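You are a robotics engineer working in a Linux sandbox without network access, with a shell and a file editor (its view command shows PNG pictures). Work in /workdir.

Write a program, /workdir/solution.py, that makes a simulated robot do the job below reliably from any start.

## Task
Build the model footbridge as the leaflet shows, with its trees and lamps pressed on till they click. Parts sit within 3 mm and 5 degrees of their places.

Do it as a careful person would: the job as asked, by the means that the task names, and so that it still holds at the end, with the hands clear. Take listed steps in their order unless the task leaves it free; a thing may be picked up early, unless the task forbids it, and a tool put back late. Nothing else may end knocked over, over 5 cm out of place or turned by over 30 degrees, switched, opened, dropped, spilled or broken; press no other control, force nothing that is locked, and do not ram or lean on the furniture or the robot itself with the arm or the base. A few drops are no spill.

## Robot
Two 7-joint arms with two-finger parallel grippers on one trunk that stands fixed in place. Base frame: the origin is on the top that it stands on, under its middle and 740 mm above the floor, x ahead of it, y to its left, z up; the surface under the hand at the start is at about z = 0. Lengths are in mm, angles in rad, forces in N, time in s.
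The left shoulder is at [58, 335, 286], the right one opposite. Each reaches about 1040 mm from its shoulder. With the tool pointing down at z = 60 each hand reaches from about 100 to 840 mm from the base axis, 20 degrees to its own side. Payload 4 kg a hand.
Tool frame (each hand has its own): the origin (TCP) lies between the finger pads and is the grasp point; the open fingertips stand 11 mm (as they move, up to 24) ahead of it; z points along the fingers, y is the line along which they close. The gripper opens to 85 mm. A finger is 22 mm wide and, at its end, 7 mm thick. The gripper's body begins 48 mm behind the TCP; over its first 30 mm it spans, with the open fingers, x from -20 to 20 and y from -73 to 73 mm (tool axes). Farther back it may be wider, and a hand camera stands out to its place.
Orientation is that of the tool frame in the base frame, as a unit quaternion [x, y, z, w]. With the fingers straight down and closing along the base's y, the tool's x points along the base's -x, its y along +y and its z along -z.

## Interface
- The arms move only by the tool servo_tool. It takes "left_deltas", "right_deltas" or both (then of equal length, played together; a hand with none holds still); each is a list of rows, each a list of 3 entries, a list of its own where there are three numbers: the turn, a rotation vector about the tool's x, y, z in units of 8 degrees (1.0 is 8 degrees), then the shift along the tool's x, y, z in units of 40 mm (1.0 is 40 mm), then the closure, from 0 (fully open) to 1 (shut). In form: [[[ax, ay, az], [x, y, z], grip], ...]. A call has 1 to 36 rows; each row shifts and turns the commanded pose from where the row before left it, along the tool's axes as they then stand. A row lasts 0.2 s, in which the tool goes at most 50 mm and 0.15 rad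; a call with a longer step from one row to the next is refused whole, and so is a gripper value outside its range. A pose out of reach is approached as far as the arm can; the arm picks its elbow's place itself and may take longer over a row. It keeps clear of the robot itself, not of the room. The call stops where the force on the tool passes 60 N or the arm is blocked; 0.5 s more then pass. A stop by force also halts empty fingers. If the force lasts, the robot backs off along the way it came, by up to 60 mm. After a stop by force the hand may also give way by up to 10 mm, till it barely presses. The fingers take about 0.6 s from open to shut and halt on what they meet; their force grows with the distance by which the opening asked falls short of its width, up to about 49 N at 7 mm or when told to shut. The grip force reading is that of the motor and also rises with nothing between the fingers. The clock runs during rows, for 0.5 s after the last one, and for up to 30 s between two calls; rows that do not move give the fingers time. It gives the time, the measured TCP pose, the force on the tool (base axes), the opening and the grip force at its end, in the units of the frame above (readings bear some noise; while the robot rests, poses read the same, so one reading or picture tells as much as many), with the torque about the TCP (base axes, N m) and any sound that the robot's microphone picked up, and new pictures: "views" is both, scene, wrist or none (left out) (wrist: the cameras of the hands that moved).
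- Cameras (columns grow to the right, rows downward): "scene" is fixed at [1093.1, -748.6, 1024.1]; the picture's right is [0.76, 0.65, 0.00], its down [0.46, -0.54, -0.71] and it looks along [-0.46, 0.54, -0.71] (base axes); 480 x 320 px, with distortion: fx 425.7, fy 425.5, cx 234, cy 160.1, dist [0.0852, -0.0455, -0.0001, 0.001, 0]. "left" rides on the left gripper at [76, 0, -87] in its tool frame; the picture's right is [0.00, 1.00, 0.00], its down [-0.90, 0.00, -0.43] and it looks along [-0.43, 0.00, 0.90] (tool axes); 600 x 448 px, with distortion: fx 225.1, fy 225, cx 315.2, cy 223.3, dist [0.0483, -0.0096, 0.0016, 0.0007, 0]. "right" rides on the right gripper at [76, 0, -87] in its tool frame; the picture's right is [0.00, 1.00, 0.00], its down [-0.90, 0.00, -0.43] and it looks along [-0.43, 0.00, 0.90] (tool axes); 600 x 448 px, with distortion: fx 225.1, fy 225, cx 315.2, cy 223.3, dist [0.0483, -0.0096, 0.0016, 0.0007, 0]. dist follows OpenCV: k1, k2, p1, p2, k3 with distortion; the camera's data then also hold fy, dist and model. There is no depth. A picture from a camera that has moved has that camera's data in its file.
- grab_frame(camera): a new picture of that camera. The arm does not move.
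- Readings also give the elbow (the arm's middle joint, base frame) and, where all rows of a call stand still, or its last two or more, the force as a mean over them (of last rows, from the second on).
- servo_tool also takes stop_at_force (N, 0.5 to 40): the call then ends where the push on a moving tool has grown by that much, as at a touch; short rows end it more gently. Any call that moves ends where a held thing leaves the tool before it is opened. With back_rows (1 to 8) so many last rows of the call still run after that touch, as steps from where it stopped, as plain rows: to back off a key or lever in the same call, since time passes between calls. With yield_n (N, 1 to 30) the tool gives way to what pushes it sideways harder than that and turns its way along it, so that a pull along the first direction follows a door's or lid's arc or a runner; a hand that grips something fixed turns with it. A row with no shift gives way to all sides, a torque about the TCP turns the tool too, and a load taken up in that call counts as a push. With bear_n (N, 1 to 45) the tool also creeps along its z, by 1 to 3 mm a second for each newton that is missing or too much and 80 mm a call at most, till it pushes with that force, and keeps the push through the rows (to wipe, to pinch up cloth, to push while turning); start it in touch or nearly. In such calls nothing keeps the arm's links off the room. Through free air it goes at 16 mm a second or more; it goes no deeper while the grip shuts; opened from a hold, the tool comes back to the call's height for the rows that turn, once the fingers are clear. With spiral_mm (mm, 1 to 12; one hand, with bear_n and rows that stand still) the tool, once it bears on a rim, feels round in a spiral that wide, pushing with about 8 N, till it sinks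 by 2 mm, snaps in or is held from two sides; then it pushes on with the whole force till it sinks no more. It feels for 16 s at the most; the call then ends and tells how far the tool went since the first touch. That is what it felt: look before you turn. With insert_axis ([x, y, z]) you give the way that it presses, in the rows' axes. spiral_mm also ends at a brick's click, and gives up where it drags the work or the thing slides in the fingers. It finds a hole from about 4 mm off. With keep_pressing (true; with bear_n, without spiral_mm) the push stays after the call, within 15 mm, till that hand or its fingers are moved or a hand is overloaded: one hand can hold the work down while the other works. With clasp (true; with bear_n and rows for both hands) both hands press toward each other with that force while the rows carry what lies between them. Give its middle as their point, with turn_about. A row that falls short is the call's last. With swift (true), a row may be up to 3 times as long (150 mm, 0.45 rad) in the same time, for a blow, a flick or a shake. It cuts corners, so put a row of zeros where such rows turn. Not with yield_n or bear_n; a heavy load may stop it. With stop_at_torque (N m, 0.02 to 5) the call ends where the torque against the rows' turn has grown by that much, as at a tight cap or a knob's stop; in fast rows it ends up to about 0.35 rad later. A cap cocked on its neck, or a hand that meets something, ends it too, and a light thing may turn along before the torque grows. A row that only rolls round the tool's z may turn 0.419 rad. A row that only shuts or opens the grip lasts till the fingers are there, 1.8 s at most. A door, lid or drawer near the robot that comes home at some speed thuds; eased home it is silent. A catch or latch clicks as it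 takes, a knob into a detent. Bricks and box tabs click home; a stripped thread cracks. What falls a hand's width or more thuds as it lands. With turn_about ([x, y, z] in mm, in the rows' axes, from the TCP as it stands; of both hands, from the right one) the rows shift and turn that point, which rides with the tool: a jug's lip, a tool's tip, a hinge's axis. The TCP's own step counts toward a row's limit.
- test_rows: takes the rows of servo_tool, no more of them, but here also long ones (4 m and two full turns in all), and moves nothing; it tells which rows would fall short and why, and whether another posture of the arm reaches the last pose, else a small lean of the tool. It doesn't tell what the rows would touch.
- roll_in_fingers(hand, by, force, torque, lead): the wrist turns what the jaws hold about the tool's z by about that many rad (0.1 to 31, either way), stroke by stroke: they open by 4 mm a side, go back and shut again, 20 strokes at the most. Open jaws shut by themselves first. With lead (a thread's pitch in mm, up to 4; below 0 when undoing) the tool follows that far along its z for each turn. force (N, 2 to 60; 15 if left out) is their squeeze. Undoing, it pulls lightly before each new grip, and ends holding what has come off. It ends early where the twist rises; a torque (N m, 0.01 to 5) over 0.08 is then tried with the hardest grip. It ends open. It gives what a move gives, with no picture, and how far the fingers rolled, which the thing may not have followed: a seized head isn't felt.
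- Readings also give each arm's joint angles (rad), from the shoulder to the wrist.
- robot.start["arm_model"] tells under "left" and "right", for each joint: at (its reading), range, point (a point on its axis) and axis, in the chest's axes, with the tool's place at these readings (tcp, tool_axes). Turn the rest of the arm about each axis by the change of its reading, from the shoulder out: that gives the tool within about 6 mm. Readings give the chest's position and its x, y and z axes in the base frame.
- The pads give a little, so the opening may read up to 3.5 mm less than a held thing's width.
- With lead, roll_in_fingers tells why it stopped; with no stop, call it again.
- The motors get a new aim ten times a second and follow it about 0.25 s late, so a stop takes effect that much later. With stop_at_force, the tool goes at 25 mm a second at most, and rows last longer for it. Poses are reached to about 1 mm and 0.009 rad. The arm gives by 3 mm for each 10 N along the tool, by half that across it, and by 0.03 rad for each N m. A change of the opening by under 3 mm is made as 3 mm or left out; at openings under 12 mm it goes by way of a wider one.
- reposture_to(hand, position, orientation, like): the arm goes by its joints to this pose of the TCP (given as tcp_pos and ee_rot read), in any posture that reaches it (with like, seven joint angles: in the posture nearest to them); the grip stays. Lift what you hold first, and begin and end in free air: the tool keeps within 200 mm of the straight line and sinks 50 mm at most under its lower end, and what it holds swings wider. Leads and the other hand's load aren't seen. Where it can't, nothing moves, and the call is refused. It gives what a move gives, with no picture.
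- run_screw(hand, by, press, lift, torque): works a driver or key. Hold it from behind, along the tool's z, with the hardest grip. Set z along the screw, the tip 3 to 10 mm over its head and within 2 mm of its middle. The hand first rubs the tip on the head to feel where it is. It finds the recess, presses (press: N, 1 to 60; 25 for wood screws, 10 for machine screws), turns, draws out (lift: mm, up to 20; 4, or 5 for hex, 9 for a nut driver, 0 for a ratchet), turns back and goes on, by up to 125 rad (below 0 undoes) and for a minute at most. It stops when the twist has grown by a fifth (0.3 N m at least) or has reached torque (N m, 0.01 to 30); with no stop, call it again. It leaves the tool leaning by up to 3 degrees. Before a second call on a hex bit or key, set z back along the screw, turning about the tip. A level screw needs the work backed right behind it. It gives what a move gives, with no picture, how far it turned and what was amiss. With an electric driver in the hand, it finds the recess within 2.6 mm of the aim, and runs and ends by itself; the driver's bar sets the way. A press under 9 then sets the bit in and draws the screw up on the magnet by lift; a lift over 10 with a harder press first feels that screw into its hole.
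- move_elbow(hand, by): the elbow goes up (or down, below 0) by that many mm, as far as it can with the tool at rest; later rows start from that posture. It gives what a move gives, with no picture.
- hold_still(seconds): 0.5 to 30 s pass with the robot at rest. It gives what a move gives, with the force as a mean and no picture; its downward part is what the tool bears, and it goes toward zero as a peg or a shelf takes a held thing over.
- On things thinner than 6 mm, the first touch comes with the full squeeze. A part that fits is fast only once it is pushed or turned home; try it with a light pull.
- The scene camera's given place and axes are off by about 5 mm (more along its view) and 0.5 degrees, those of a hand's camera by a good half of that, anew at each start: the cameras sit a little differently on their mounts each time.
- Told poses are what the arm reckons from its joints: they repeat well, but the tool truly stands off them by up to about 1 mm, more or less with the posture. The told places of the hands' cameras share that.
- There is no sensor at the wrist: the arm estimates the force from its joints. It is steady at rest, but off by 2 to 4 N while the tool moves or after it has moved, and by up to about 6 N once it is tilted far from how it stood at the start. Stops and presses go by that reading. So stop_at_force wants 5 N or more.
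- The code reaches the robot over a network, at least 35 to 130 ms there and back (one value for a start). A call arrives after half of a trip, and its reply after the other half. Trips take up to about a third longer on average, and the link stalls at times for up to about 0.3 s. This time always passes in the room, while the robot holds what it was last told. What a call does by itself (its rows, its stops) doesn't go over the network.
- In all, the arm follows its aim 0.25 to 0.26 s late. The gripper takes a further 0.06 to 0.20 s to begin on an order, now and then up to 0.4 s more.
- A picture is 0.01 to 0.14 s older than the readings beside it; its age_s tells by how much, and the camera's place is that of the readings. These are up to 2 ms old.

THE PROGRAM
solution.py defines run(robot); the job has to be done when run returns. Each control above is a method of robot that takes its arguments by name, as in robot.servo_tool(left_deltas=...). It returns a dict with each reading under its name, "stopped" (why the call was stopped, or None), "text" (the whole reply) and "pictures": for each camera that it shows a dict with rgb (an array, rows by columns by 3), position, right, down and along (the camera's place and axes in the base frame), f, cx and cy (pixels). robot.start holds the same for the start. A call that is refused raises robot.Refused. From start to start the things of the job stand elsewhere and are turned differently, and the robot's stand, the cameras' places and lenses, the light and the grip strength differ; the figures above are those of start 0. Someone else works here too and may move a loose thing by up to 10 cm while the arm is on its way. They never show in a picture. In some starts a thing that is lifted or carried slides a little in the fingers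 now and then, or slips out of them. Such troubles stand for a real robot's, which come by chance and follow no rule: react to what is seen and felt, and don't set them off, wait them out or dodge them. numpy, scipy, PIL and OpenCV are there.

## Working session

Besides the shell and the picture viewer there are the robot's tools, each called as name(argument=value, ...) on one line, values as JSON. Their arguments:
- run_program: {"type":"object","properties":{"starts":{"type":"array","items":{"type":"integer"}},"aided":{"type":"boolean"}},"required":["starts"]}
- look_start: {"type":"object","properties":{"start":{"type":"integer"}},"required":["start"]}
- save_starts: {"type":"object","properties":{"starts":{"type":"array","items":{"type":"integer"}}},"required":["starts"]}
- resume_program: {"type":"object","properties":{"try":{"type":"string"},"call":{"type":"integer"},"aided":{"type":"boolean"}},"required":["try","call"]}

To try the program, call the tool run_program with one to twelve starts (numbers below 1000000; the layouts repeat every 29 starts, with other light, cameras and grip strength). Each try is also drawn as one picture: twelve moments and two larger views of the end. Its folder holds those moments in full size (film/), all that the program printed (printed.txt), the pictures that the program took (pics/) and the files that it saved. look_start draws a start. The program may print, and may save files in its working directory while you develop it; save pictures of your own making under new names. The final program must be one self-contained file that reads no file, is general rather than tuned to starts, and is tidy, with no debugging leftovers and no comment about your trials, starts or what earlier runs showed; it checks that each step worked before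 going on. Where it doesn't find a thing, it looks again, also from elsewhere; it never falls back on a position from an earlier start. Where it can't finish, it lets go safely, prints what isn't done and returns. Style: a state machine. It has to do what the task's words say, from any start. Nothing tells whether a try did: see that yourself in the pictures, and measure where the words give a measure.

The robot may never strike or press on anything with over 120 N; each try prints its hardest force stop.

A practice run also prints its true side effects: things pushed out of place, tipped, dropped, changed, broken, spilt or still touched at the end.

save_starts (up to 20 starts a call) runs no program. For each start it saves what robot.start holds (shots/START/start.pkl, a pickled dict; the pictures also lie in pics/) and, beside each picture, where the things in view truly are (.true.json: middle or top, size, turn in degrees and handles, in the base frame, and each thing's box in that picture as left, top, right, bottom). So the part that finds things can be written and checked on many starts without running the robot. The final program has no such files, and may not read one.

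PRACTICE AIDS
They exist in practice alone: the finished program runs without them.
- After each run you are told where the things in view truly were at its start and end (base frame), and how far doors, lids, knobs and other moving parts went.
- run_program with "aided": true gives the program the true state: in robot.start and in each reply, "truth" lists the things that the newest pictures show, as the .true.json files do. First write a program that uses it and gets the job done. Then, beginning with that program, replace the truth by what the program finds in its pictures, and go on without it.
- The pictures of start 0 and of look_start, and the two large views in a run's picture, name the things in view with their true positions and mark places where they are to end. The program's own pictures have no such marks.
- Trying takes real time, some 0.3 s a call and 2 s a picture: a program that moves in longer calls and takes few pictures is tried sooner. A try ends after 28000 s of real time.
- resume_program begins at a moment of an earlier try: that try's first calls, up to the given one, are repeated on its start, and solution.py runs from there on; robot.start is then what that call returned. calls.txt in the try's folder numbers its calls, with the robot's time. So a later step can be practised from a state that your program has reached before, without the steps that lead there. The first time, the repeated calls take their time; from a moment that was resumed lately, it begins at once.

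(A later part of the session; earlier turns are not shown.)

```bash
cd /workdir; cat src/d_find.py
```

```text
# ---------------------------------------------------------------- finding things

def spins(angles, axis=Z):
    """Turns about an axis, as an array of poses."""
    poses = np.tile(np.eye(4), (len(angles), 1, 1))
    poses[:, :3, :3] = Rotation.from_rotvec(np.outer(angles, axis)).as_matrix()
    return poses


def first_guesses(kind, rests, seeds, votes, levels, random, count=4000):
    """Poses at rest on one of the levels, each with a point of its surface over a seed."""
    shape = kind.shape
    _, cells, crowd = np.unique(np.round(seeds / (0.3 * shape.radius)), axis=0, return_inverse=True, return_counts=True)
    chance = votes ** 2 / crowd[cells.ravel()]
    seeds = random.choice(seeds, count, p=chance / chance.sum())
    rests = np.array([shift(-kind.lowest(rest) * Z) @ rest for rest in rests])
    poses = spins(random.uniform(0, 2 * np.pi, count)) @ random.choice(rests, count)
    anchors = np.einsum("nij,nj->ni", poses[:, :3, :3], random.choice(kind.look.skin[0], count))
    poses[:, :2, 3] = (seeds - anchors)[:, :2]
    poses[:, 2, 3] += random.choice(levels, count)
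    return poses


def jiggled(kind, poses, step, random, tumbling):
    """Poses shifted and turned at random by about a step; tumbling, some also tilt, rise or sink."""
    count, shape = len(poses), kind.shape
    moves = random.normal(size=(count, 6)) * step * random.lognormal(-0.3, 0.6, (count, 1))
    moves[:, [0, 1, 5]] *= tumbling * (random.random((count, 1)) < 0.5)
    moved = poses.copy()
    moved[:, :3, :3] = Rotation.from_rotvec(moves[:, :3] * 1.6 / shape.radius).as_matrix() @ poses[:, :3, :3]
    moved[:, :3, 3] += (poses - moved)[:, :3, :3] @ shape.middle + moves[:, 3:]
    moved[:, 2, 3] -= np.minimum((moved[:, 2, :3] @ shape.corners.T).min(1) + moved[:, 2, 3], 0)
    return moved


def climb(kind, palette, poses, random, step, wanted, tumbling=False):
    """Lets the better poses climb to the colours that suit them, and gives the best distinct ones."""
    scores = palette.scores(poses)
    for kept, tries, share in ((200, 12, 1), (120, 16, 0.7), (70, 24, 0.5), (40, 30, 0.35), (30, 40, 0.25),
                               (24, 40, 0.17), (24, 40, 0.1)):
        best = np.argsort(-scores)[:kept]
        poses, scores = poses[best], scores[best]
        tried = jiggled(kind, np.repeat(poses, tries, 0), step * share, random, tumbling)
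        results = palette.scores(tried).reshape(-1, tries)
        better = np.flatnonzero(results.max(1) > scores)
        poses[better] = tried[better * tries + results.argmax(1)[better]]
        scores[better] = results.max(1)[better]
    distinct = []
    for pose in poses[np.argsort(-scores)]:
        if all(distance > 0.8 * step or angle > 20 for distance, angle in (kind.mismatch(pose, d) for d in distinct)):
            distinct.append(pose)
    return distinct[:wanted]


def level_prior(kind, pose, mm=4.0):
    """A thing that lies flat may shift and turn, but not tilt or rise."""
    degrees = np.degrees(1.5 * mm / kind.shape.radius)
    return Prior(pose, np.array([0.01, 0.01, degrees]), np.array([mm, mm, 0.02]), about=kind.shape.middle)


def find_flat(kind, views, random, level, expected=None, blanks=None):
    """Finds one of the big things, which lie flat on a known level: anywhere, or around an expected pose."""
    palette = Palette(views, kind.look, blanks)
    if expected is None:
        seeds, votes = palette.seeds(level + 25, random)
        if len(seeds) == 0:
            return None
        poses = first_guesses(kind, kind.rests, seeds, votes, [level], random, 12000)
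    else:
        poses = shift(expected[:3, 3]) @ spins(random.uniform(-0.35, 0.35, 12000)) @ frame(expected[:3, :3])
        poses[:, :2, 3] += random.uniform(-150, 150, (len(poses), 2))
        poses[:, 2, 3] = level - kind.lowest(np.eye(4))
    pose = climb(kind, palette, poses, random, 25, 1)[0]
    total, shown = palette.sums(pose[None])
    return pose if total[0] > 0.25 * shown[0] > 0 else None


def fit_along(kind, views, pose, axis, screens):
    """Fits a big flat thing whose place along one of its axes is known only roughly."""
    starts = [pose @ shift(along * axis) for along in range(-36, 37, 12)]
    fits = [fit(views, kind.shape, start, level_prior(kind, start), (8, 5, 3, 2), screens) for start in starts]
    return best_borne_out(views, kind.shape, fits, screens)


def resting(kind, pose, levels):
    """The poses close to this one in which a thing rests flat on one of the levels."""
    middle, corners = kind.shape.middle, kind.shape.corners
    for rest in kind.rests:
        up = pose[:3, :3] @ rest[2, :3]
        if kind.is_round and abs(rest[2, 2]) < 0.5:
            up = rest[2, 2] * pose[:3, 2] + np.sqrt(1 - rest[2, 2] ** 2) * unit(Z - pose[2, 2] * pose[:3, 2])
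        flat = shift(carry(pose, middle)) @ aligning(up, Z) @ frame(pose[:3, :3]) @ shift(-middle)
        flat = shift(min((level - kind.lowest(flat) for level in levels), key=abs) * Z) @ flat
        if np.linalg.norm(carry(flat, corners) - carry(pose, corners), axis=1).max() < 4.5:
            yield flat


def settle(kind, views, pose, levels, screens):
    """Fits a pose to the edges. A thing that may rest flat is taken to, unless it fits clearly better leaning."""
    shape, spreads = kind.shape, np.array([3, 3, 3 if len(views) > 1 else 0.25])
    free = fit(views, shape, pose, Prior(pose, 4, spreads, about=shape.middle), (4, 3, 2), screens)
    fits = [(fit(views, shape, free, Prior(free, 3, 0.7 * spreads, about=shape.middle), (2, 2), screens), -0.15)]
    fits += [(fit(views, shape, flat, level_prior(kind, flat, 2), reaches, screens), 0)
             for start, reaches in ((pose, (4, 3, 2, 2)), (free, (2, 2))) for flat in resting(kind, start, levels)]
    return max(fits, key=lambda fitted: edge_support(views, shape, fitted[0], screens)[0] + fitted[1])[0]


def nearest_views(views, point, screens, count=6):
    seeing = [view for view in views if view.sees(point[None])[0]]
    return sorted(seeing, key=lambda view: np.linalg.norm(view.eye - point) + 200 * (not view.sees(point[None], screens)[0]))[:count]


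class Sighting:
    """A fitted pose of a part, and how well its colours and its edges bear it out.

    Far from the project board, where other things stand, its edges have to fit better. Only on its own pegs or in
    its slot may it reach into something.
    """

    def __init__(self, kind, palette, pose, world):
        shape, screens = kind.shape, world.screens()
        views = nearest_views(palette.views, carry(pose, shape.middle), screens)
        self.pose = settle(kind, views, pose, world.levels, screens)
        self.support, length = edge_support(views, shape, self.pose, screens)
        (total,), (shown,) = palette.sums(self.pose[None])
        self.colour = total / max(shown, 1e-6)
        self.merit = np.sqrt(max(total + 0.1 * shown, 0)) * max(self.support - 0.2, 0) * np.sqrt(length)
        self.is_sound = (self.support > (0.33 if world.is_near_board(carry(self.pose, shape.middle)) else 0.52)
                         and self.colour > min(0.05, 1.2 - 2 * self.support) and length > 4 * shape.radius
                         and (any(np.less(kind.mismatch(self.pose, goal), (11, 15)).all() for goal in world.goals(kind))
                              or overlap(shape, self.pose, world.obstacles()) < max(4.8, 50 * (self.support - 0.45))))


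def find_part(kind, views, world):
    """The best sighting of a part of this kind that the world doesn't hold yet, or None.

    A quick search is followed by a thorough one, and then by quick ones round the project board, away from
    whatever misled those.
    """
    palette, levels, random = Palette(views, kind.shape, world.blanks(views)), world.levels, world.random
    seeds, votes = palette.seeds(max(levels) + np.ptp(kind.shape.corners[:, 2]), random)
    leaning = [blend(kind.rests[0], rest, share) for rest in kind.rests[1:] for share in np.arange(0.1, 1.7, 0.1)]
    quick = [(kind.rests[:1], levels, 4, False), (kind.rests[1:], levels, 2, False), (kind.rests, levels, 3, True)]
    thorough = [([rest], [level], 2, False) for rest in kind.rests for level in set(levels)]
    thorough += [(leaning[first:first + 4], levels, 2, True) for first in range(0, len(leaning), 4)]
    sightings = []
    for searches in (quick, thorough, quick, quick):
        if len(seeds) == 0:
            break
        guesses = [pose for rests, heights, wanted, tumbling in searches
                   for pose in climb(kind, palette, first_guesses(kind, rests, seeds, votes, heights, random), random,
                                     4 + 0.1 * kind.shape.radius, wanted, tumbling)]
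        scores = palette.scores(np.array(guesses))
        if scores.max() <= 0:
            break
        guesses, fresh = [pose for pose, score in zip(guesses, scores) if score > 0.3 * scores.max()], []
        guesses += [shift(0, 0, high) @ goal for goal in world.goals(kind) for high in (0, 4, 9) if not sightings]
        for _ in range(3):
            fresh += [Sighting(kind, palette, pose, world) for pose in guesses]
            best = max(fresh, key=lambda seen: seen.merit * (0.3 + seen.is_sound))
            if best.is_sound and best.support > 0.55:
                return best
            guesses = jiggled(kind, np.tile(best.pose, (4, 1, 1)), 3, random, True)
        if sightings:
            tried = cKDTree([carry(seen.pose, kind.shape.middle)[:2] for seen in fresh])
            untried = (tried.query(seeds[:, :2])[0] > kind.shape.radius) & world.is_near_board(seeds)
            seeds, votes = seeds[untried], votes[untried]
        sightings += fresh
    return max((seen for seen in sightings if seen.is_sound), key=lambda seen: seen.merit, default=None)


def table_extent(views, board):
    """The rectangle, in the project board's axes, in which the pictures show the table."""
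    masks = [cv2.erode(np.uint8(view.evidence["table"] > 60), np.ones((9, 9)))[::4, ::4] for view in views]
    points = [view.on_level(np.argwhere(mask)[:, ::-1] * 4, TABLE_TOP) for view, mask in zip(views, masks)]
    low, high = np.percentile(carry(inverse(board), np.vstack(points + [board[:3, 3]])), [0.2, 99.8], axis=0)
    return min(low[0], -410), max(high[0], 410), min(low[1], -170), max(high[1], 170)


def facing_robot(pose):
    """Of a flat thing's two like poses, the one whose y points toward the robot."""
    return pose if pose[:2, 1] @ pose[:2, 3] < 0 else pose @ turn(Z, 180)


def fit_hold(view, shape, held, screens, freedom=1):
    """The pose of a held part in the tool frame, as a picture shows it; freedom scales its play in the pads."""
    pose, pads = view.tool @ held, carry(inverse(held), (0, 0, 10))
    prior = Prior(pose, np.array([0.7, 0.4 * freedom, 0.7]), np.array([0.7 * freedom, 0.8, 0.4 * freedom]), view.tool, pads)
    return inverse(view.tool) @ fit([view], shape, pose, prior, (4, 3, 2, 2), screens)


def hold_support(view, shape, held, screens):
    """How well a picture bears out a held part."""
    support, length = edge_support([view], shape, view.tool @ held, screens)
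    return support * min(length / shape.radius, 1)


class Marks:
    """The edges of a held part just where its hand's camera shows them, each weighted by how well it tells of a slide."""

    def __init__(self, view, shape, held, screens):
        self.shape, pose = shape, view.tool @ held
        points, pixels, normals = visible_edges(view, shape, pose, screens)
        shown = np.flatnonzero(borne_out(view, pixels, normals) > 0.2)
        shown = shown[::len(shown) // 400 + 1]
        points, pixels, self.normals = points[shown], pixels[shown], normals[shown]
        pull = np.einsum("ni,nij->nj", self.normals, view.gradient(carry(pose, points))) @ pose[:3, :3]
        self.points = points + pull * (match_edges(view, pixels, self.normals, 2)[0] / np.sum(pull ** 2, 1))[:, None]
        self.along = unit(np.cross(pull, points - carry(inverse(pose), view.eye)))
        self.weights = np.minimum(np.linalg.norm(pull @ held[[0, 2], :3].T, axis=1), 0.4) ** 2
        self.weights /= self.weights.sum() + 0.1

    def outline(self, _eye):
        return self.points, self.along

    def pixels(self, view, holds):
        poses = view.tool @ holds
        placed = np.einsum("nij,kj->nki", poses[:, :3, :3], self.points) + poses[:, None, :3, 3]
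        return view.project(placed.reshape(-1, 3))[0].reshape(len(poses), -1, 2)

    def match(self, view, held):
        return borne_out(view, self.pixels(view, held[None])[0], self.normals) @ self.weights

    def contrasts(self, view, holds):
        """For each pose in the tool frame, how much the picture changes across the marks."""
        pixels = self.pixels(view, holds)
        inner, outer = (sample(view.tone, pixels + side * self.normals) for side in (-1.3, 1.3))
        return sharpness(np.linalg.norm(outer - inner, axis=2) / 3, (inner + outer)[..., 0] / 2) @ self.weights

    def best_slide(self, view, held, screens, random, count=16000):
        """The pose that suits a picture best, among those that a slide between the pads may have led to."""
        slides = spins(random.normal(0, 0.2, count) * random.random(count), Y)
        falls = np.outer(36 * random.random(count) ** 2.5, view.tool[2, :3])
        slides[:, :3, 3] = (random.normal(0, (3, 1, 4), (count, 3)) - falls) * [1, 0, 1]
        scores = np.concatenate([self.contrasts(view, some @ held) for some in np.array_split(slides, 40)])
        return max((fit_hold(view, self, slide @ held, screens, 5) for slide in slides[np.argsort(-scores)[:12]]),
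                   key=lambda pose: self.match(view, pose))

    def follow(self, view, held, screens, random):
        """The part's pose in the tool frame as a later picture shows it, or None; and whether it has slid there."""
        unmoved = self.match(view, held)
        best = held if unmoved > 0.75 else self.best_slide(view, held, screens, random)
        self.debug = self.match(view, best), unmoved, best  #DEV
        if max(self.match(view, best), unmoved) < 0.4:
            return None, True
        has_slid = self.match(view, best) > unmoved + 0.18
        return fit_hold(view, self.shape, best if has_slid else held, screens), has_slid


class Part:
    """A part that has been seen. Once it is built in, it has a place and its pose follows the baseboard."""

    def __init__(self, kind, pose):
        self.kind, self.pose, self.place = kind, pose, None

    @property
    def middle(self):
        return carry(self.pose, self.kind.shape.middle)


class World:
    """What is known of the things on the table.

    Traces are the points at which parts were lost from sight, and bumps those at which a travelling hand met something.
    """

    def __init__(self):
        self.random = np.random.default_rng(0)
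        self.baseboard = self.board = self.leaflet = self.extent = None
        self.steps = leaflet_steps()
        self.places = [place for step in self.steps for place in step]
        self.parts, self.traces, self.bumps = [], [], []
        self.levels = [TABLE_TOP, BOARD_TOP, BOARD_TOP, BOARD_TOP]

    def screens(self, *without):
        """The things that stand up from the table and may hide others."""
        things = [(part.kind.shape, part.pose) for part in self.parts if part not in without]
        return things + ([] if self.leaflet is None else [(LEAFLET.shape, self.leaflet)])

    def things(self, *without):
        return self.screens(*without) + [(ROBOT, np.eye(4))]

    def floors(self):
        flat = (BOARD.shape, self.board), (BASEBOARD.shape, self.baseboard), (TABLE, np.eye(4))
        return [(shape, pose) for shape, pose in flat if pose is not None]

    def obstacles(self, *without):
        return self.things(*without) + self.floors()

    def blanks(self, views):
        """For each view, the pixels in which no further part can be: off the table, or on known things."""
        table = self.board @ shift(0, 0, TABLE_TOP - BOARD_TOP)
        known = self.things() + [(FITTINGS, self.board)]
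        return [view.outside(table, *self.extent) | view.covered(known, 2) for view in views]

    def is_on_table(self, point):
        x, y, _ = carry(inverse(self.board), point)
        return self.extent[0] + 40 < x < self.extent[1] - 40 and self.extent[2] + 40 < y < self.extent[3] - 40

    def is_near_board(self, points):
        return np.all(np.abs(carry(inverse(self.board), points)[..., :2]) < (480, 240), -1)

    def note_fall(self, point):
        """A part that has fallen from a point may lie on the baseboard, or on the deck."""
        deck = [(part.kind.shape, part.pose) for part in self.built() if part.kind is DECK]
        self.levels = self.levels[:4] + ([GROUND, DECK_TOP] if gap(COLUMN, shift(point), deck, 1) < 1 else [GROUND])

    def loose(self, kind=None):
        return [part for part in self.parts if part.place is None and kind in (None, part.kind)]

    def built(self):
        return [place.part for place in self.places if place.part]

    def missing(self, kind):
        return sum(place.kind is kind for place in self.places) - sum(part.kind is kind for part in self.parts)

    def open_places(self):
        """The empty places of the leaflet's first step that isn't finished."""
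        return next(filter(None, ([place for place in step if place.part is None] for step in self.steps)), [])

    def foreseen(self, kind):
        """The world as it may be when the turn comes to the last part of a kind."""
        earlier = list(itertools.takewhile(lambda place: place.kind is not kind, self.places))
        alike = [place for place in self.places if place.kind is kind and kind is not DECK]
        world = copy.copy(self)
        world.parts = [Part(place.kind, self.baseboard @ place.pose) for place in earlier + alike]
        world.parts += [part for part in self.parts if all(part.kind is not place.kind for place in earlier)]
        return world

    def borne_by(self, place):
        return [other for other in self.places if place in dict(other.holds)]

    def target(self, place):
        """The pose that a part takes in a place, given where the parts that carry it truly stand."""
        if not place.holds:
            return self.baseboard @ place.pose
        planned = np.array([point for _, point in place.holds]) * [1, 1, 0]
        actual = np.array([carry(inverse(self.baseboard) @ holder.part.pose @ inverse(holder.pose), point)
                           for holder, point in place.holds]) * [1, 1, 0]
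        actual -= np.clip(actual - planned, -place.play, place.play)
        spin = turn(Z, heading(actual[1] - actual[0]) - heading(planned[1] - planned[0]))
        return self.baseboard @ shift(actual.mean(0)) @ spin @ shift(-planned.mean(0)) @ place.pose

    def goals(self, kind):
        return [self.target(place) for place in self.open_places() if place.kind is kind]

    def sits_in(self, part, place):
        distance, angle = part.kind.mismatch(part.pose, self.baseboard @ place.pose)
        return distance < 2.8 and angle < 4.7

    def way_onto_board(self):
        """The shift that brings an overhanging baseboard onto the project board, as far as there is room; or None."""
        corners = carry(inverse(self.board) @ self.baseboard, BASEBOARD.shape.corners)
        beyond = np.clip(corners, (-400, -160, -50), (400, 160, 50)) - corners
        way = self.board[:3, :3] @ np.clip(beyond.max(0) + beyond.min(0), -32, 32)
        ways = [share * way + aside * self.board[:3, 0] for share in (1, 0.8, 0.6) for aside in (0, -10, 10, -20, 20)]
        rooms = [gap(BASEBOARD.shape, shift(way) @ self.baseboard, self.things(), 3) for way in ways]
        return ways[np.argmax(rooms)] if np.linalg.norm(way) > 8 and max(rooms) > 0 else None

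    def sway(self, views):
        """How far leaning trusses carry the cross beams to one side."""
        asides = []
        for beam in [part for part in self.built() if part.kind is BEAM]:
            starts, screens = [shift(aside * self.baseboard[:3, 1]) @ beam.pose for aside in (0, -3, 3)], self.screens(beam)
            fits = [fit(views, BEAM.shape, start, Prior(start, 1, 1), (3, 2, 2), screens) for start in starts]
            asides.append((inverse(self.baseboard) @ best_borne_out(views, BEAM.shape, fits, screens))[1, 3])
        return abs(np.median(asides))

    def build_in(self, part, place):
        part.pose = min((part.pose @ twin for twin in part.kind.twins),
                        key=lambda pose: apart(pose, self.baseboard @ place.pose)[1])
        part.place, place.part = place, part

    def take_out(self, part):
        if part.place:
            part.place.part = part.place = None

    def forget(self, part):
        self.take_out(part)
        self.parts.remove(part)
        self.traces.append(part.middle * [1, 1, 0] + BOARD_TOP * Z)

    def move_baseboard(self, pose):
        for part in self.built():
            part.pose = pose @ inverse(self.baseboard) @ part.pose
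        self.baseboard = pose

    def fit_baseboard(self, views, reaches=(5, 3, 2, 2)):
        """The baseboard's pose as these views show it, or None if it isn't about where it was."""
        level = shift(*self.baseboard[:2, 3], GROUND) @ turn(Z, heading(self.baseboard[:3, 0]))
        prior, screens = Prior(level, np.array([0.3, 0.3, 1]), np.array([2, 2, 0.8])), self.screens()
        pose = fit(views, BASEBOARD.shape, self.baseboard, prior, reaches, screens)
        return pose if edge_support(views, BASEBOARD.shape, pose, screens)[0] > 0.42 else None

    def track_baseboard(self, views, reaches=(5, 3, 2, 2)):
        pose = self.fit_baseboard(views, reaches)
        if pose is not None:
            self.move_baseboard(pose)
        return pose is not None

    def refind_baseboard(self, views):
        """Searches the views for a baseboard that has been moved."""
        before, pose = self.baseboard, find_flat(BASEBOARD, views, self.random, GROUND - 14)
        if pose is not None:
            self.move_baseboard(min((pose @ twin for twin in BASEBOARD.twins), key=lambda pose: apart(pose, before)[1]))
            if self.track_baseboard(views, (10, 6, 4, 3, 2, 2)):
                return True
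        self.move_baseboard(before)
        return False

    def anchored(self, views):
        """Those views that show the baseboard, each put right for what its arm stood off the told pose."""
        fitted = [(view, pose) for view in views for pose in [self.fit_baseboard([view])] if pose is not None]
        for view, pose in fitted:
            view.told, view.tool = (self.baseboard @ inverse(pose) @ told for told in (view.told, view.tool))
        return [view for view, _ in fitted]

    def refit(self, part, views, degrees, mm):
        """Fits a part anew near its known pose; gives how well the views bear it out, or None if they hardly show it."""
        shape, screens = part.kind.shape, self.screens(part)
        reaches = (3, 2, 2) if np.max(mm) < 1 else (5, 3, 2, 2)
        prior = Prior(part.pose, np.array(degrees), np.array(mm), self.baseboard, shape.middle)
        pose = fit(views, shape, part.pose, prior, reaches, screens)
        support, length = edge_support(views, shape, pose, screens)
        if length < 2.5 * shape.radius:
            return None
        if support > 0.35:
            part.pose = pose
        return support

    def review(self, views, *without):
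        """Forgets the loose parts that these views show to be gone."""
        for part in self.loose():
            near = [view for view in views if np.linalg.norm(view.eye - part.middle) < 330]
            shape, screens = part.kind.shape, self.screens(part)
            if near and part not in without:
                pose = fit(near, shape, part.pose, Prior(part.pose, 1, 1.5, about=shape.middle), (3, 2), screens)
                support, length = edge_support(near, shape, pose, screens)
                if length > 4 * shape.radius and support < 0.25:
                    self.forget(part)

    def calibrate(self, views):
        """Finds how a hand's camera sits, and which way round the baseboard lies, from its views of the baseboard."""
        mount, trials = views[0].mount, []
        for twin in BASEBOARD.twins:
            mount.error, pose = np.eye(4), self.baseboard @ twin
            pose = fit(views, BASEBOARD.shape, pose, level_prior(BASEBOARD, pose), (10, 6, 4, 3, 2, 2), calibrate=True)
            trials.append((edge_support(views, BASEBOARD.shape, pose)[0], pose, mount.error))
        support, self.baseboard, mount.error = max(trials, key=lambda trial: trial[0])
        return support > 0.5

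    def find_bench(self, views):
        """Finds the project board, the leaflet and the table's rim."""
        hiding = [(BASEBOARD.shape, self.baseboard)]
        blanks = [view.covered(hiding, 2) for view in views]
        board = find_flat(BOARD, views, self.random, TABLE_TOP, facing_robot(self.baseboard) @ shift(0, -70, 0), blanks)
        if board is None:
            return False
        self.board = fit_along(BOARD, views, board, X, hiding)
        self.extent = table_extent(views, self.board)
        leaflet = find_flat(LEAFLET, views, self.random, TABLE_TOP, self.board @ shift(0, 190, 0) @ turn(Z, -90), blanks)
        if leaflet is not None:
            self.leaflet = fit_along(LEAFLET, views, leaflet, Y, hiding)
        return leaflet is not None

    def find_missing(self, views):
        """Searches the views for every part whose place isn't known, the bigger ones first."""
        for kind in (DECK, TRUSS, PIER, STAIR, TREE, BEAM, LAMP):
            while views and self.missing(kind):
                seen = find_part(kind, views, self)
                if seen is None:
                    break
                self.parts.append(Part(kind, seen.pose))
                self.parts[-1].seen = seen  #DEV
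```

```bash
cd /workdir; cat src/e_arm.py
```

```text
# ---------------------------------------------------------------- the arms

OPEN = 85.3


def tool_pose(place, camera_heading):
    """The tool pointing straight down, with its camera on the given side."""
    return shift(place) @ turn(Z, camera_heading) @ frame(np.diag([1.0, -1.0, -1.0]))


def attitude(pose):
    """How the tool leans from straight down, as a rotation vector, and the heading of its camera."""
    lean = aligning(-Z, pose[:3, 2])
    return rotvec(lean), heading(lean[:3, :3].T @ pose[:3, 0])


def sweep(start, end, long_way=False, step=45.0):
    """Poses that lead from one to another, a row apart; the turn about the vertical may go the long way round."""
    (lean, side), (last_lean, last_side) = attitude(start), attitude(end)
    spin = (last_side - side + 180) % 360 - 180
    spin -= 360 * np.sign(spin) * long_way
    angle = 1.15 * np.linalg.norm(last_lean - lean) + np.radians(abs(spin))
    count = int(np.ceil(max(apart(start, end)[0] / step, angle / 0.145, 1e-6)))
    return [twist([*(lean + t * (last_lean - lean)), *(start[:3, 3] + t * (end[:3, 3] - start[:3, 3]))])
            @ tool_pose((0, 0, 0), side + t * spin) for t in np.arange(1, count + 1) / count]


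def at_height(pose, height):
    return shift(0, 0, max(height - pose[2, 3], 0)) @ pose


def rows(path, opening):
    """The rows of servo_tool that lead from a path's first pose along the others."""
    steps = [inverse(a) @ b for a, b in zip(path, path[1:])]
    return [[(rotvec(step) / np.radians(8)).tolist(), (step[:3, 3] / 40).tolist(), 1 - opening / OPEN] for step in steps]


class Chain:
    """The joints of one arm, to foresee how it follows a path; the fence lists balls that its links keep off."""

    def __init__(self, model, chest):
        self.zero, self.limits = np.array(model["at"]), np.array(model["range"])
        self.points = carry(chest, model["point"])
        self.axes = np.array(model["axis"]) @ chest[:3, :3].T
        self.tool = chest @ frame(np.array(model["tool_axes"]).T, model["tcp"])
        self.shoulder = self.points[1]
        self.fence = np.zeros((0, 4))

    def forward(self, joints):
        """The tool's pose, and a point on each joint's axis with that axis."""
        turns = np.tile(np.eye(4), (7, 1, 1))
        turns[:, :3, :3] = Rotation.from_rotvec(self.axes * (joints - self.zero)[:, None]).as_matrix()
        turns[:, :3, 3] = self.points - np.einsum("nij,nj->ni", turns[:, :3, :3], self.points)
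        links = np.array(list(itertools.accumulate(turns, np.matmul)))
        points = np.einsum("nij,nj->ni", links[:, :3, :3], self.points) + links[:, :3, 3]
        return links[-1] @ self.tool, points, np.einsum("nij,nj->ni", links[:, :3, :3], self.axes)

    def solve(self, joints, pose):
        """The posture nearest to the given one that reaches a pose close by, or None."""
        for _ in range(7):
            tool, points, axes = self.forward(joints)
            miss = np.concatenate([(pose - tool)[:3, 3] / 300, rotvec(pose[:3, :3] @ tool[:3, :3].T)])
            if np.abs(miss).max() < 0.004:
                return joints
            rates = np.hstack([np.cross(axes, tool[:3, 3] - points) / 300, axes])
            joints = joints + rates @ np.linalg.solve(rates.T @ rates + 1e-3 * np.eye(6), miss)
        return None

    def links(self, joints):
        """Points along the upper arm and the forearm."""
        shoulder, elbow, wrist = self.forward(joints)[1][1::2]
        return np.vstack([np.linspace(shoulder, elbow, 20), np.linspace(elbow, wrist, 20)])

    def room(self, joints):
        """How far the joints are from their stops, and the middle of the links from the fence."""
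        margins = np.ptp(self.limits, axis=1) / 2 - np.abs(joints - self.limits.mean(1))
        clearances = np.linalg.norm(self.links(joints)[:, None] - self.fence[:, :3], axis=2) - self.fence[:, 3]
        return np.array([min(margins.min(), joints[3] - 0.24), clearances.min(initial=np.inf)])

    def follows(self, joints, path):
        """Whether the arm gets along a path by the least joint motion, with no joint running out."""
        least = np.minimum((0.04, 52), self.room(joints) - (0.02, 2))
        for pose in path:
            joints = self.solve(joints, pose)
            if joints is None or np.any(self.room(joints) < least):
                return False
        return True


class Arm:
    """One arm with its gripper and camera; tool is the measured pose and aim the commanded one."""

    def __init__(self, robot, hand):
        self.robot, self.hand, self.side = robot, hand, 1 if hand == "left" else -1
        start = robot.start
        self.chain = Chain(start["arm_model"][hand], frame(np.array(start["chest axes"]).T, start["chest position"]))
        self.home = shift(self.chain.shoulder * [1, 1, 0]) @ tool_pose((345, 180 * self.side, 330), 0)
        self.home_joints = np.array([-0.48, 0.2, 0, 1.6, 0, 1.34, 0.48])
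        self.opening, self.sounds = OPEN, ""
        self.read(start)
        self.mount = Mount(start["pictures"][hand], self.tool)

    def read(self, reply):
        hand = self.hand
        self.aim = self.tool = frame(Rotation.from_quat(reply[hand + "_ee_rot"]).as_matrix(), reply[hand + "_tcp_pos"])
        self.joints = np.array(reply[hand + "_joint angles"])
        self.width, self.force = reply[hand + "_width"], np.linalg.norm(reply[hand + "_ft_force"])
        self.stopped = reply.get("stopped")
        self.sounds += str(reply.get("heard", ""))

    @property
    def body(self):
        return gripper_shape(round(self.width), True), self.tool

    def posture_at(self, pose):
        """The joint angles with which the arm would reach a pose from its home, or None."""
        joints = self.home_joints
        for between in sweep(self.home, pose)[::-3][::-1]:
            joints = self.chain.solve(joints, between)
            if joints is None:
                return None
        joints = (joints + np.pi) % (2 * np.pi) - np.pi
        return joints if np.all(self.chain.room(joints) > (0.14, 64)) else None

    def take_home_posture(self):
        """Goes home by the joints, which also sets the elbow back over the hand."""
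        try:
            self.read(self.robot.reposture_to(hand=self.hand, position=self.home[:3, 3].tolist(),
                                              orientation=Rotation.from_matrix(self.home[:3, :3]).as_quat().tolist(),
                                              like=self.home_joints.tolist()))
        except self.robot.Refused:
            return False
        return not self.stopped

    def can_run(self, path):
        """Whether the robot itself expects to reach every pose of a path."""
        poses = path[::-(len(path) // 36 + 1)][::-1]
        try:
            reply = self.robot.test_rows(**{self.hand + "_deltas": rows([self.aim, *poses], self.opening)})
        except self.robot.Refused:
            return False
        return "fall short" not in reply["text"]

    def move(self, path, opening=None, rest=0, **options):
        """Runs along a path and rests there for some rows; tells whether it got through without a stop."""
        if opening is not None:
            self.opening = float(np.clip(opening, 0, OPEN))
        path = [self.aim, *path]
        path += path[-1:] * rest
        for first in range(0, len(path) - 1, 36):
            stretch = path[first:first + 37]
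            self.read(self.robot.servo_tool(**{self.hand + "_deltas": rows(stretch, self.opening)}, **options))
            distance, angle = apart(self.tool, stretch[-1])
            if self.stopped:
                return False
            if distance < 1.5 and angle < 1:
                self.aim = blend(stretch[-1], self.tool, 0.3)
            elif self.force > 15 and "bear_n" not in options:
                self.aim = stretch[-1]
            if distance > 10 or angle > 3:
                return False
        return True

    def steer(self, pose, opening=None, step=25, **options):
        return self.move(sweep(self.aim, pose, step=step), opening, rest=2, **options)

    def grip(self, opening):
        self.move([], opening, rest=3)

    def feel(self, way, force, step):
        """Shifts the tool by a vector till it meets something with a force; tells whether it did."""
        start = self.aim
        if self.move(sweep(start, shift(way) @ start, step=step), stop_at_force=force):
            return False
        on_line = shift(unit(way) * ((self.tool - start)[:3, 3] @ unit(way))) @ start
        if apart(on_line, self.tool)[0] < 1.5:
            self.aim = blend(on_line, self.tool, 0.3)
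        return True

    def bear(self, force, path=(), **options):
        """Presses straight down, along a path or for a while."""
        self.move(path, rest=2 if path else 10, bear_n=force, insert_axis=(-self.aim[2, :3]).tolist(), **options)

    @property
    def has_bumped(self):
        return bool(self.stopped) and "left the tool" not in self.stopped

    @property
    def heard_click(self):
        return "click" in self.sounds or "snap" in self.sounds

    def view(self, picture=None):
        picture = picture or self.robot.grab_frame(camera=self.hand)["pictures"][self.hand]
        return View(picture, self.mount, self.tool, self.width)
```

```bash
cd /workdir; cat src/f_plan.py
```

```text
# ---------------------------------------------------------------- planning

BITES = ((11, 0), (6, 8), (3, 25))
SPREADS, RELEASES = ((9, 0), (5, 10), (3, 30)), ((4, 0), (2.5, 15))
MOST_LEAN = 62
SAG = 14  # Room left under a carried part, in case it slides down in the fingers.
QUICK, PATIENT, BOLD = 1, 4, 10
# No hand turns a stair far enough from lying on its steps; set on an edge so, it tips onto its foot or its back.
TEETERS = [aligning(up, Z) for up in ((0.55, 0, 0.84), (-0.94, 0, -0.34))]


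def lean(tool):
    return angle_between(tool[:3, 2], -Z)


class Grasp:
    """A way to hold a part: its pose in the tool frame and the width between the pads."""

    def __init__(self, kind, held, width, cost, seats):
        self.held, self.width, self.cost, self.seats = held, width, cost, seats
        self.standoff = fingertip(width) - carry(held, kind.shape.corners)[:, 2].min() + 18


def grasps(kind, pose):
    """The ways to pinch a part at this pose that don't lean the tool too far, the cheapest first."""
    found = []
    twins, signs = (kind.twins, (1,)) if kind.is_round else (kind.twins[:1], (1, -1))
    for pinch in kind.pinches:
        for degrees, twin, sign, (bite, shallow) in itertools.product(pinch.angles, twins, signs, BITES):
            along, across = -turn(pinch.axis, degrees)[:3, 2], sign * pinch.axis
            tool = twin @ frame(np.stack([np.cross(across, along), across, along], 1),
                                pinch.point + (bite - fingertip(pinch.width)) * along)
            leaning = lean(pose @ tool)
            if leaning < MOST_LEAN:
                cost = pinch.cost + shallow + leaning ** 2 / 100
                found.append(Grasp(kind, inverse(tool), pinch.width, cost, degrees in pinch.seating))
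    return sorted(found, key=lambda grasp: grasp.cost)


def squared(kind, pose, across):
    """The same pose told the plainest way: a beam or truss right side up, a round part with its y level."""
    if kind is BEAM and pose[2, 2] < -0.5:
        return pose @ shift(2 * kind.shape.middle) @ turn(Y, 180)
    if not kind.is_round:
        return pose @ turn(Z, 180) if kind is TRUSS and pose[2, 1] < -0.5 else pose
    axis = pose[:3, 2]
    level = unit(np.cross(axis, Z) if abs(axis[2]) < 0.95 else across - (across @ axis) * axis)
    return frame(np.stack([np.cross(level, axis), level, axis], 1), pose[:3, 3])


class Transfer:
    """A planned move of one part: into a place of the model, or without one to a spot on the bench."""

    def __init__(self, part, arm, grasp, spreads, cost, place, end):
        self.part, self.arm, self.grasp, self.cost, self.place, self.end = part, arm, grasp, cost, place, end
        self.opening, self.release = (min(grasp.width + 2 * spread, OPEN) for spread in spreads)
        self.held, self.origin, self.marks, self.tries = grasp.held, part.pose, None, 0
        self.depth = place.depth if place else 0

    def goal(self, world):
        """Where the part is to end; with a place, end only tells which way round."""
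        return world.target(self.place) @ self.end if self.place else self.end

    def before(self):
        """The tool's pose from which the open hand moves in on the part."""
        return self.part.pose @ inverse(self.held) @ shift(0, 0, -self.grasp.standoff)

    def hover(self, world, height=14):
        """The tool's pose that holds the part so high over the tips of its pegs."""
        return shift(0, 0, self.depth + height) @ self.goal(world) @ inverse(self.held)

    def offset(self, world):
        """How far the held part is beside its goal, and how high over it."""
        middle = self.part.kind.shape.middle
        x, y, z = carry(self.arm.tool @ self.held, middle) - carry(self.goal(world), middle)
        return np.hypot(x, y), z


class Planner:
    """Chooses grasps, spots and routes that keep the hands and their loads clear of everything else.

    Its patience tells how many routes it tries. When it is BOLD, the robot judges what the arms can reach.
    """

    def __init__(self, world, arms):
        self.world, self.arms = world, arms
        self.failures, self.patience = [], QUICK

    def fence_in(self):
        """Keeps each arm's links off the leaflet's upper edge, the robot's post and the other arm at its home."""
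        for arm, other in itertools.permutations(self.arms):
            lines = ((carry(self.world.leaflet, np.linspace(*LEAFLET_RIDGE, 24)), 0), (np.outer(range(0, 900, 30), Z), 20),
                     (other.chain.links(other.home_joints), 55))
            arm.chain.fence = np.array([[*point, radius] for points, radius in lines for point in points])

    def shun(self, arm, tool):
        """Makes a pose that has failed dearer."""
        self.failures.append((arm, tool))

    def hand_room(self, part, pose, grasp, spreads):
        """The best spread of the fingers for a grasp of the part at a pose, with its cost; None if there's no room."""
        tool, floors, things = pose @ inverse(grasp.held), self.world.floors(), self.world.things(part)
        shut = gripper_shape(grasp.width, True)
        if gap(shut, tool, floors, 2) < 1.2 or gap(shut, tool, things, 3) < 2:
            return None
        options = []
        for spread, cost in spreads:
            shape = gripper_shape(min(grasp.width + 2 * spread, 85), True)
            ways = [tool @ shift(0, 0, -back) for back in np.linspace(0, grasp.standoff, 4)]
            room = min(gap(shape, way, things, 8) for way in ways)
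            if room > 2 and all(gap(shape, way, floors + [(part.kind.shape, pose)], 2) > 1.2 for way in ways):
                options.append((cost + 4 * (8 - room), spread))
                if room > 6:
                    break
        return min(options, default=None)

    def shaft_cost(self, part, pose, grasp):
        """The cost of what a loaded hand would brush on the upright way to or from a pose."""
        things, hand = self.world.things(part), gripper_shape(grasp.width, True)
        lifts = [shift(0, 0, rise) @ pose for rise in (14, 28, 45, 70, 100)]
        brushed = max(overlap(part.kind.shape, lift, things) for lift in lifts)
        return 10 * brushed + 10 * (3 - min(gap(hand, lift @ inverse(grasp.held), things, 3) for lift in lifts))

    def visit(self, arm, part, pose, grasp, spreads):
        """What it costs an arm to hold the part at a pose: cost, finger spread and wrist angle; or None."""
        tool = pose @ inverse(grasp.held)
        joints = arm.posture_at(tool)
        room = (joints is not None or self.patience == BOLD) and self.hand_room(part, pose, grasp, spreads)
        if not room:
            return None
        ways_out = at_height(shift(0, 0, 30) @ tool, 150), tool @ shift(0, 0, -grasp.standoff)
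        if joints is not None and all(arm.chain.follows(joints, sweep(tool, far)) for far in ways_out):
            strain, wrist = 20 * max(0.8 - joints[3], 0), joints[6]
        elif self.patience == BOLD:
            strain, wrist = 30, 0
        else:
            return None
        shunned = sum(other is arm and np.less(apart(tool, failed), (10, 12)).all() for other, failed in self.failures)
        return room[0] + self.shaft_cost(part, pose, grasp) + strain + 25 * shunned, room[1], wrist

    def cheapest(self, offers, leads_on=None):
        """The best transfer among offers of (least cost, part, arm, grasp, place, end), or None.

        leads_on is asked with the part at the end, and tells whether the job can go on from there.
        """
        queue = sorted((offer[0], number, []) for number, offer in enumerate(offers))
        pickups, dead_ends, blocked = {}, set(), []
        while queue and len(dead_ends) < 20:
            cost, number, visits = heapq.heappop(queue)
            part, arm, grasp, place, end = offers[number][1:]
            if id(end) in dead_ends or blocked.count(arm) > 3 * self.patience or not pickups.get((arm, grasp), True):
                continue
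            if len(visits) < 2:
                if (arm, grasp) not in pickups:
                    pickups[arm, grasp] = self.visit(arm, part, part.pose, grasp, SPREADS)
                visit = pickups[arm, grasp]
                if visits:
                    visit = self.visit(arm, part, self.world.target(place) @ end if place else end, grasp, RELEASES)
                if visit:
                    wrist_turn = sum(abs(visit[2] - other[2]) for other in visits)
                    heapq.heappush(queue, (cost + visit[0] + wrist_turn - 1, number, visits + [visit]))
                continue
            transfer = Transfer(part, arm, grasp, [visit[1] for visit in visits], cost, place, end)
            actual, part.pose = part.pose, end
            goes_on = leads_on is None or leads_on()
            part.pose = actual
            if not goes_on:
                dead_ends.add(id(end))
                continue
            fetch = self.way_to_part(transfer)
            if not fetch:
                pickups[arm, grasp] = None
            elif self.way_to_goal(transfer, fetch):
                return transfer
            blocked.append(arm)
        return None

    def way_to_part(self, transfer):
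        """A route from the arm's home to its grasp, or None."""
        arm, tool = transfer.arm, transfer.part.pose @ inverse(transfer.held)
        if self.patience < BOLD:
            return next(self.routes(arm, arm.home_joints, arm.home, transfer.before(), None, 25 * self.patience), None)
        paths = itertools.islice(self.routes(arm, None, arm.home, transfer.before(), None, 100), 4)
        return next(filter(arm.can_run, (path + [tool] for path in paths)), None)

    def way_to_goal(self, transfer, fetch):
        """A route for the held part from where it lies to its goal, or None."""
        arm, tool, end = transfer.arm, transfer.part.pose @ inverse(transfer.held), transfer.hover(self.world)
        if self.patience < BOLD:
            return next(self.routes(arm, arm.posture_at(tool), tool, end, transfer, 25 * self.patience), None)
        paths = itertools.islice(self.routes(arm, None, tool, end, transfer, 100), 4)
        return next((path for path in paths if arm.can_run(fetch + path)), None)

    def arms_for(self, *points):
        """The arms that may reach all the points, each with a cost that grows with the stretch."""
        stretches = [(arm, max(np.linalg.norm((point - arm.chain.shoulder)[:2]) for point in points)) for arm in self.arms]
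        return [(arm, stretch / 50) for arm, stretch in stretches if stretch < 860]

    def seating(self, part, places):
        """The best transfer of a part straight into one of the places."""
        ways = [(grasp.cost + 2 * lean(inverse(grasp.held)) + 6 * (part.kind is STAIR and grasp.held[0, 0] > 0), grasp)
                for grasp in grasps(part.kind, part.pose) if grasp.seats]
        return self.cheapest([(cost + stretch, part, arm, grasp, place, twin) for place in places
                              for arm, stretch in self.arms_for(part.middle, self.world.target(place)[:3, 3])
                              for cost, grasp in ways for twin in part.kind.twins])

    def spots(self, part, toward):
        """Roomy points on the project board or the baseboard, near the way from a part toward a point."""
        world, reach = self.world, min(part.kind.shape.radius, 32)
        grids = [(world.board, 400, 160, 0), (world.baseboard, 70, 70, 150)]
        spots = [(np.linalg.norm(point - part.middle) / 2 + np.linalg.norm(point - toward) + cost, point)
                 for pose, long, wide, cost in grids
                 for point in carry(pose, list(itertools.product(np.arange(reach + 15 - long, long - reach - 10, 15),
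                                                                 np.arange(reach + 15 - wide, wide - reach - 10, 15), [0])))]
        room, obstacles, chosen = Shape().lathe([(reach + 18, 3), (reach + 18, 90)]).finish(), world.obstacles(part), []
        for cost, point in sorted(spots, key=lambda spot: spot[0]):
            if all(np.linalg.norm(point - other) > 55 for _, other in chosen) and gap(room, shift(point), obstacles, 2) > 1:
                chosen.append((cost / 10, point))
                if len(chosen) == 6:
                    break
        return chosen

    def staging(self, part, toward, rests, leads_on=None):
        """The best transfer of a part to a free spot, where it comes to lie in one of the given ways; a truss, flat."""
        kind, offers = part.kind, []
        spots, ways, obstacles = self.spots(part, toward), grasps(kind, part.pose), self.world.obstacles(part)
        for rest in kind.rests[1:] if kind is TRUSS else rests:
            rest = shift(-carry(rest, kind.shape.middle) * [1, 1, 0] - kind.lowest(rest) * Z) @ rest
            leans = [(grasp, lean(rest @ inverse(grasp.held))) for grasp in ways]
            for (far, point), degrees in itertools.product(spots, range(0, 360, 30)):
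                end = shift(point) @ turn(Z, degrees + heading(self.world.baseboard[:3, 0])) @ rest
                if kind.shape.radius < 60 or gap(kind.shape, shift(0, 0, 5) @ end, obstacles, 5) > 4:
                    offers += [(far + stretch + grasp.cost + leaning ** 2 / 100, part, arm, grasp, None, end)
                               for arm, stretch in self.arms_for(part.middle, point)
                               for grasp, leaning in leans if leaning < MOST_LEAN]
        return self.cheapest(offers, leads_on)

    def first_move(self, part, places, stagings):
        """The first transfer of a way that brings a part into one of the places by so many stagings."""
        if stagings == 0:
            return self.seating(part, places)
        rests = part.kind.rests if stagings > 1 or part.kind is BEAM else part.kind.rests[:1]
        teeters = TEETERS if part.kind is STAIR and part.pose[2, 2] < -0.4 else []
        return self.staging(part, self.world.target(places[0])[:3, 3], rests + teeters,
                            lambda: self.first_move(part, places, stagings - 1))

    def can_take(self, part):
        return any(self.visit(arm, part, part.pose, grasp, SPREADS)
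                   for grasp in grasps(part.kind, part.pose) for arm, _ in self.arms_for(part.middle))

    def rescue(self, part):
        """A transfer of a part that the growing bridge would hem in, or None."""
        later = Planner(self.world.foreseen(part.kind), self.arms)
        if later.can_take(part):
            return None
        return self.staging(part, part.middle, part.kind.rests, lambda: later.can_take(part))

    def next_transfer(self, places, patience):
        """A part goes straight in if it can; else it is stood up or brought nearer first."""
        world, self.patience = self.world, patience
        for part in world.loose():
            part.pose = squared(part.kind, part.pose, world.baseboard[:3, 1])
        parts = world.loose(places[0].kind)
        urgent = next(filter(None, (self.rescue(part) for part in world.loose() if part not in parts)), None)
        for stagings in range(3):
            transfers = [urgent] if urgent else list(filter(None, (self.first_move(part, places, stagings) for part in parts)))
            if transfers:
                return min(transfers, key=lambda transfer: transfer.cost)
        return None

    def making_way(self, part):
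        """A transfer that takes the nearest neighbour away from a part that its neighbours hem in, or None."""
        rooms = {other: gap(other.kind.shape, other.pose, [(part.kind.shape, part.pose)], 80)
                 for other in self.world.loose() if other is not part}
        near, cleared = [other for other in sorted(rooms, key=rooms.get) if rooms[other] < 80], copy.copy(self.world)
        cleared.parts = [other for other in cleared.parts if other not in near]
        if not Planner(cleared, self.arms).can_take(part):
            return None
        asides = (self.staging(other, other.middle + 130 * unit((other.middle - part.middle) * [1, 1, 0]), other.kind.rests)
                  for other in near)
        return next(filter(None, asides), None)

    def dragging(self, part):
        """An arm, the pose of its shut hand on a lying part, and a shift across that frees the part; or None.

        A round part rolls under the fingers. The deck is drawn by a slot, into which they reach with one edge.
        """
        world, shape, pose, hand = self.world, part.kind.shape, part.pose, gripper_shape(0, True)
        column = part.middle + np.outer(np.arange(20, -20, -0.5), Z)
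        top = column[np.argmax(shape.distance(carry(inverse(pose), column)) < 0)]
        for length, sign in itertools.product((25, 16, 50, 90, 10), (1, -1)):
            ahead = unit(sign * pose[:3, 1] * [1, 1, 0])
            moved = Part(part.kind, shift(length * ahead) @ pose)
            steps, after = [shift(share * length * ahead) for share in (0.3, 0.65, 1)], copy.copy(world)
            after.parts = [moved if other is part else other for other in world.parts]
            if (not world.is_on_table(moved.middle) or not Planner(after, self.arms).can_take(moved)
                    or any(overlap(shape, step @ pose, world.obstacles(part)) > 1.5 for step in steps)):
                continue
            hooks = [shift(slot * ahead) @ turn(np.cross(Z, ahead), degrees) @ shift(-11 * np.sign(degrees) * ahead)
                     for degrees in (25, 15, -35) for slot in (SLOT_SIDE, -SLOT_SIDE)] if part.kind is DECK else [np.eye(4)]
            for hook, (arm, _), side in itertools.product(hooks, self.arms_for(top, moved.middle), (180, 0)):
                tool = shift(top) @ hook @ tool_pose(fingertip(0) * Z, heading(ahead) + side)
                if all(gap(hand, step @ tool, world.things(part), 4) > 3 and arm.posture_at(step @ tool) is not None
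                       for step in [np.eye(4), *steps]):
                    return arm, tool, (length + 2) * ahead
        return None

    def putting_down(self, transfer):
        """The transfer of a held part to a free spot where it can stand, else back to where it came from; or None."""
        part, arm, shape = transfer.part, transfer.arm, transfer.part.kind.shape
        grasp = Grasp(part.kind, transfer.held, transfer.grasp.width, 0, False)
        upright = frame(transfer.goal(self.world)[:3, :3])
        upright = shift(-carry(upright, shape.middle) * [1, 1, 0] - part.kind.lowest(upright) * Z) @ upright
        spots = [] if part.kind is TRUSS else self.spots(part, part.middle)
        ends = (shift(point) @ turn(Z, degrees) @ upright for degrees in (0, 45, -45, 90, -90, 180) for _, point in spots)
        free = (end for end in ends
                if gap(shape, end, self.world.things(part), 5) > 4 and self.visit(arm, part, end, grasp, RELEASES))
        for end in itertools.chain(free, [transfer.origin]):
            aside = copy.copy(transfer)
            aside.place, aside.end, aside.depth = None, end, 10
            if any(self.routes(arm, arm.joints, arm.aim, aside.hover(self.world), aside, 25)):
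                return aside
        return None

    def way_out(self, arm, pose):
        """Corners drawn by chance that lead from a pose: up, and on toward the arm's easy reach, more upright."""
        random, (tilt, side) = self.world.random, attitude(pose)
        easy = arm.home[:3, 3] * [1, random.uniform(0, 1), 1] + random.normal(0, 70, 3)
        place = [*(pose[:2, 3] + random.random() * (easy - pose[:3, 3])[:2]), random.uniform(200, 380)]
        return [pose, shift(0, 0, 20 + 200 * random.random() ** 3) @ pose,
                twist([*(tilt * random.random() ** 2), *place]) @ tool_pose((0, 0, 0), side + random.normal(0, 20))]

    def routes(self, arm, joints, start, end, transfer, detours):
        """Paths that keep the hand and a transfer's part clear: the lowest arches, then some detours.

        With joints, only those that the arm can follow from that posture are given.
        """
        others = [(other.body[0], other.home) for other in self.arms if other is not arm]
        bumps = [(COLUMN, shift(point)) for point in self.world.bumps]
        obstacles = self.world.obstacles(*([transfer.part] if transfer else [])) + others + bumps
        bodies = [(gripper_shape(transfer.grasp.width if transfer else 85, True), np.eye(4), np.eye(4))]
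        bodies += [(transfer.part.kind.shape, transfer.held, shift(0, 0, -SAG))] if transfer else []
        hang = max(pose[2, 3] - carry(pose @ offset, shape.corners)[:, 2].min()
                   for pose in (start, end) for shape, offset, _ in bodies)

        def through(corners, long_way):
            legs = [sweep(a, b, long_way and i == len(corners) // 2 - 1) for i, (a, b) in enumerate(zip(corners, corners[1:]))]
            aloft = (pose for leg in [corners[1:2]] + legs[1:-1] for pose in leg)
            if all(gap(shape, sag @ pose @ offset, obstacles, 16) > 15 for pose in aloft for shape, offset, sag in bodies):
                return sum(legs, [])
            return None

        arches = (next(filter(None, (through([start, at_height(start, height), at_height(end, height), end], long_way)
                                     for height in np.arange(hang + (75 if transfer else 125), 420, 15))), None)
                  for long_way in (False, True))
        others = (through(self.way_out(arm, start) + self.way_out(arm, end)[::-1], i % 3 == 2) for i in range(detours))
        return (path for path in itertools.chain(arches, others) if path and (joints is None or arm.chain.follows(joints, path)))

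    def viewpoint(self, arm, point, side, distance):
        """A pose from which the hand's camera, turned to a side, sees a point; None if the arm has none."""
        across = np.cross(unit((point - arm.chain.shoulder) * [1, 1, 0]), Z)
        for farther, leaning in itertools.product((0, 45, 90), (0, 15, 30, -20, -35)):
            pose = shift(point) @ turn(across, leaning) @ tool_pose((distance + farther) * Z, side)
            if gap(arm.body[0], pose, self.world.obstacles(), 25) > 20 and arm.posture_at(pose) is not None:
                return pose
        return None
```

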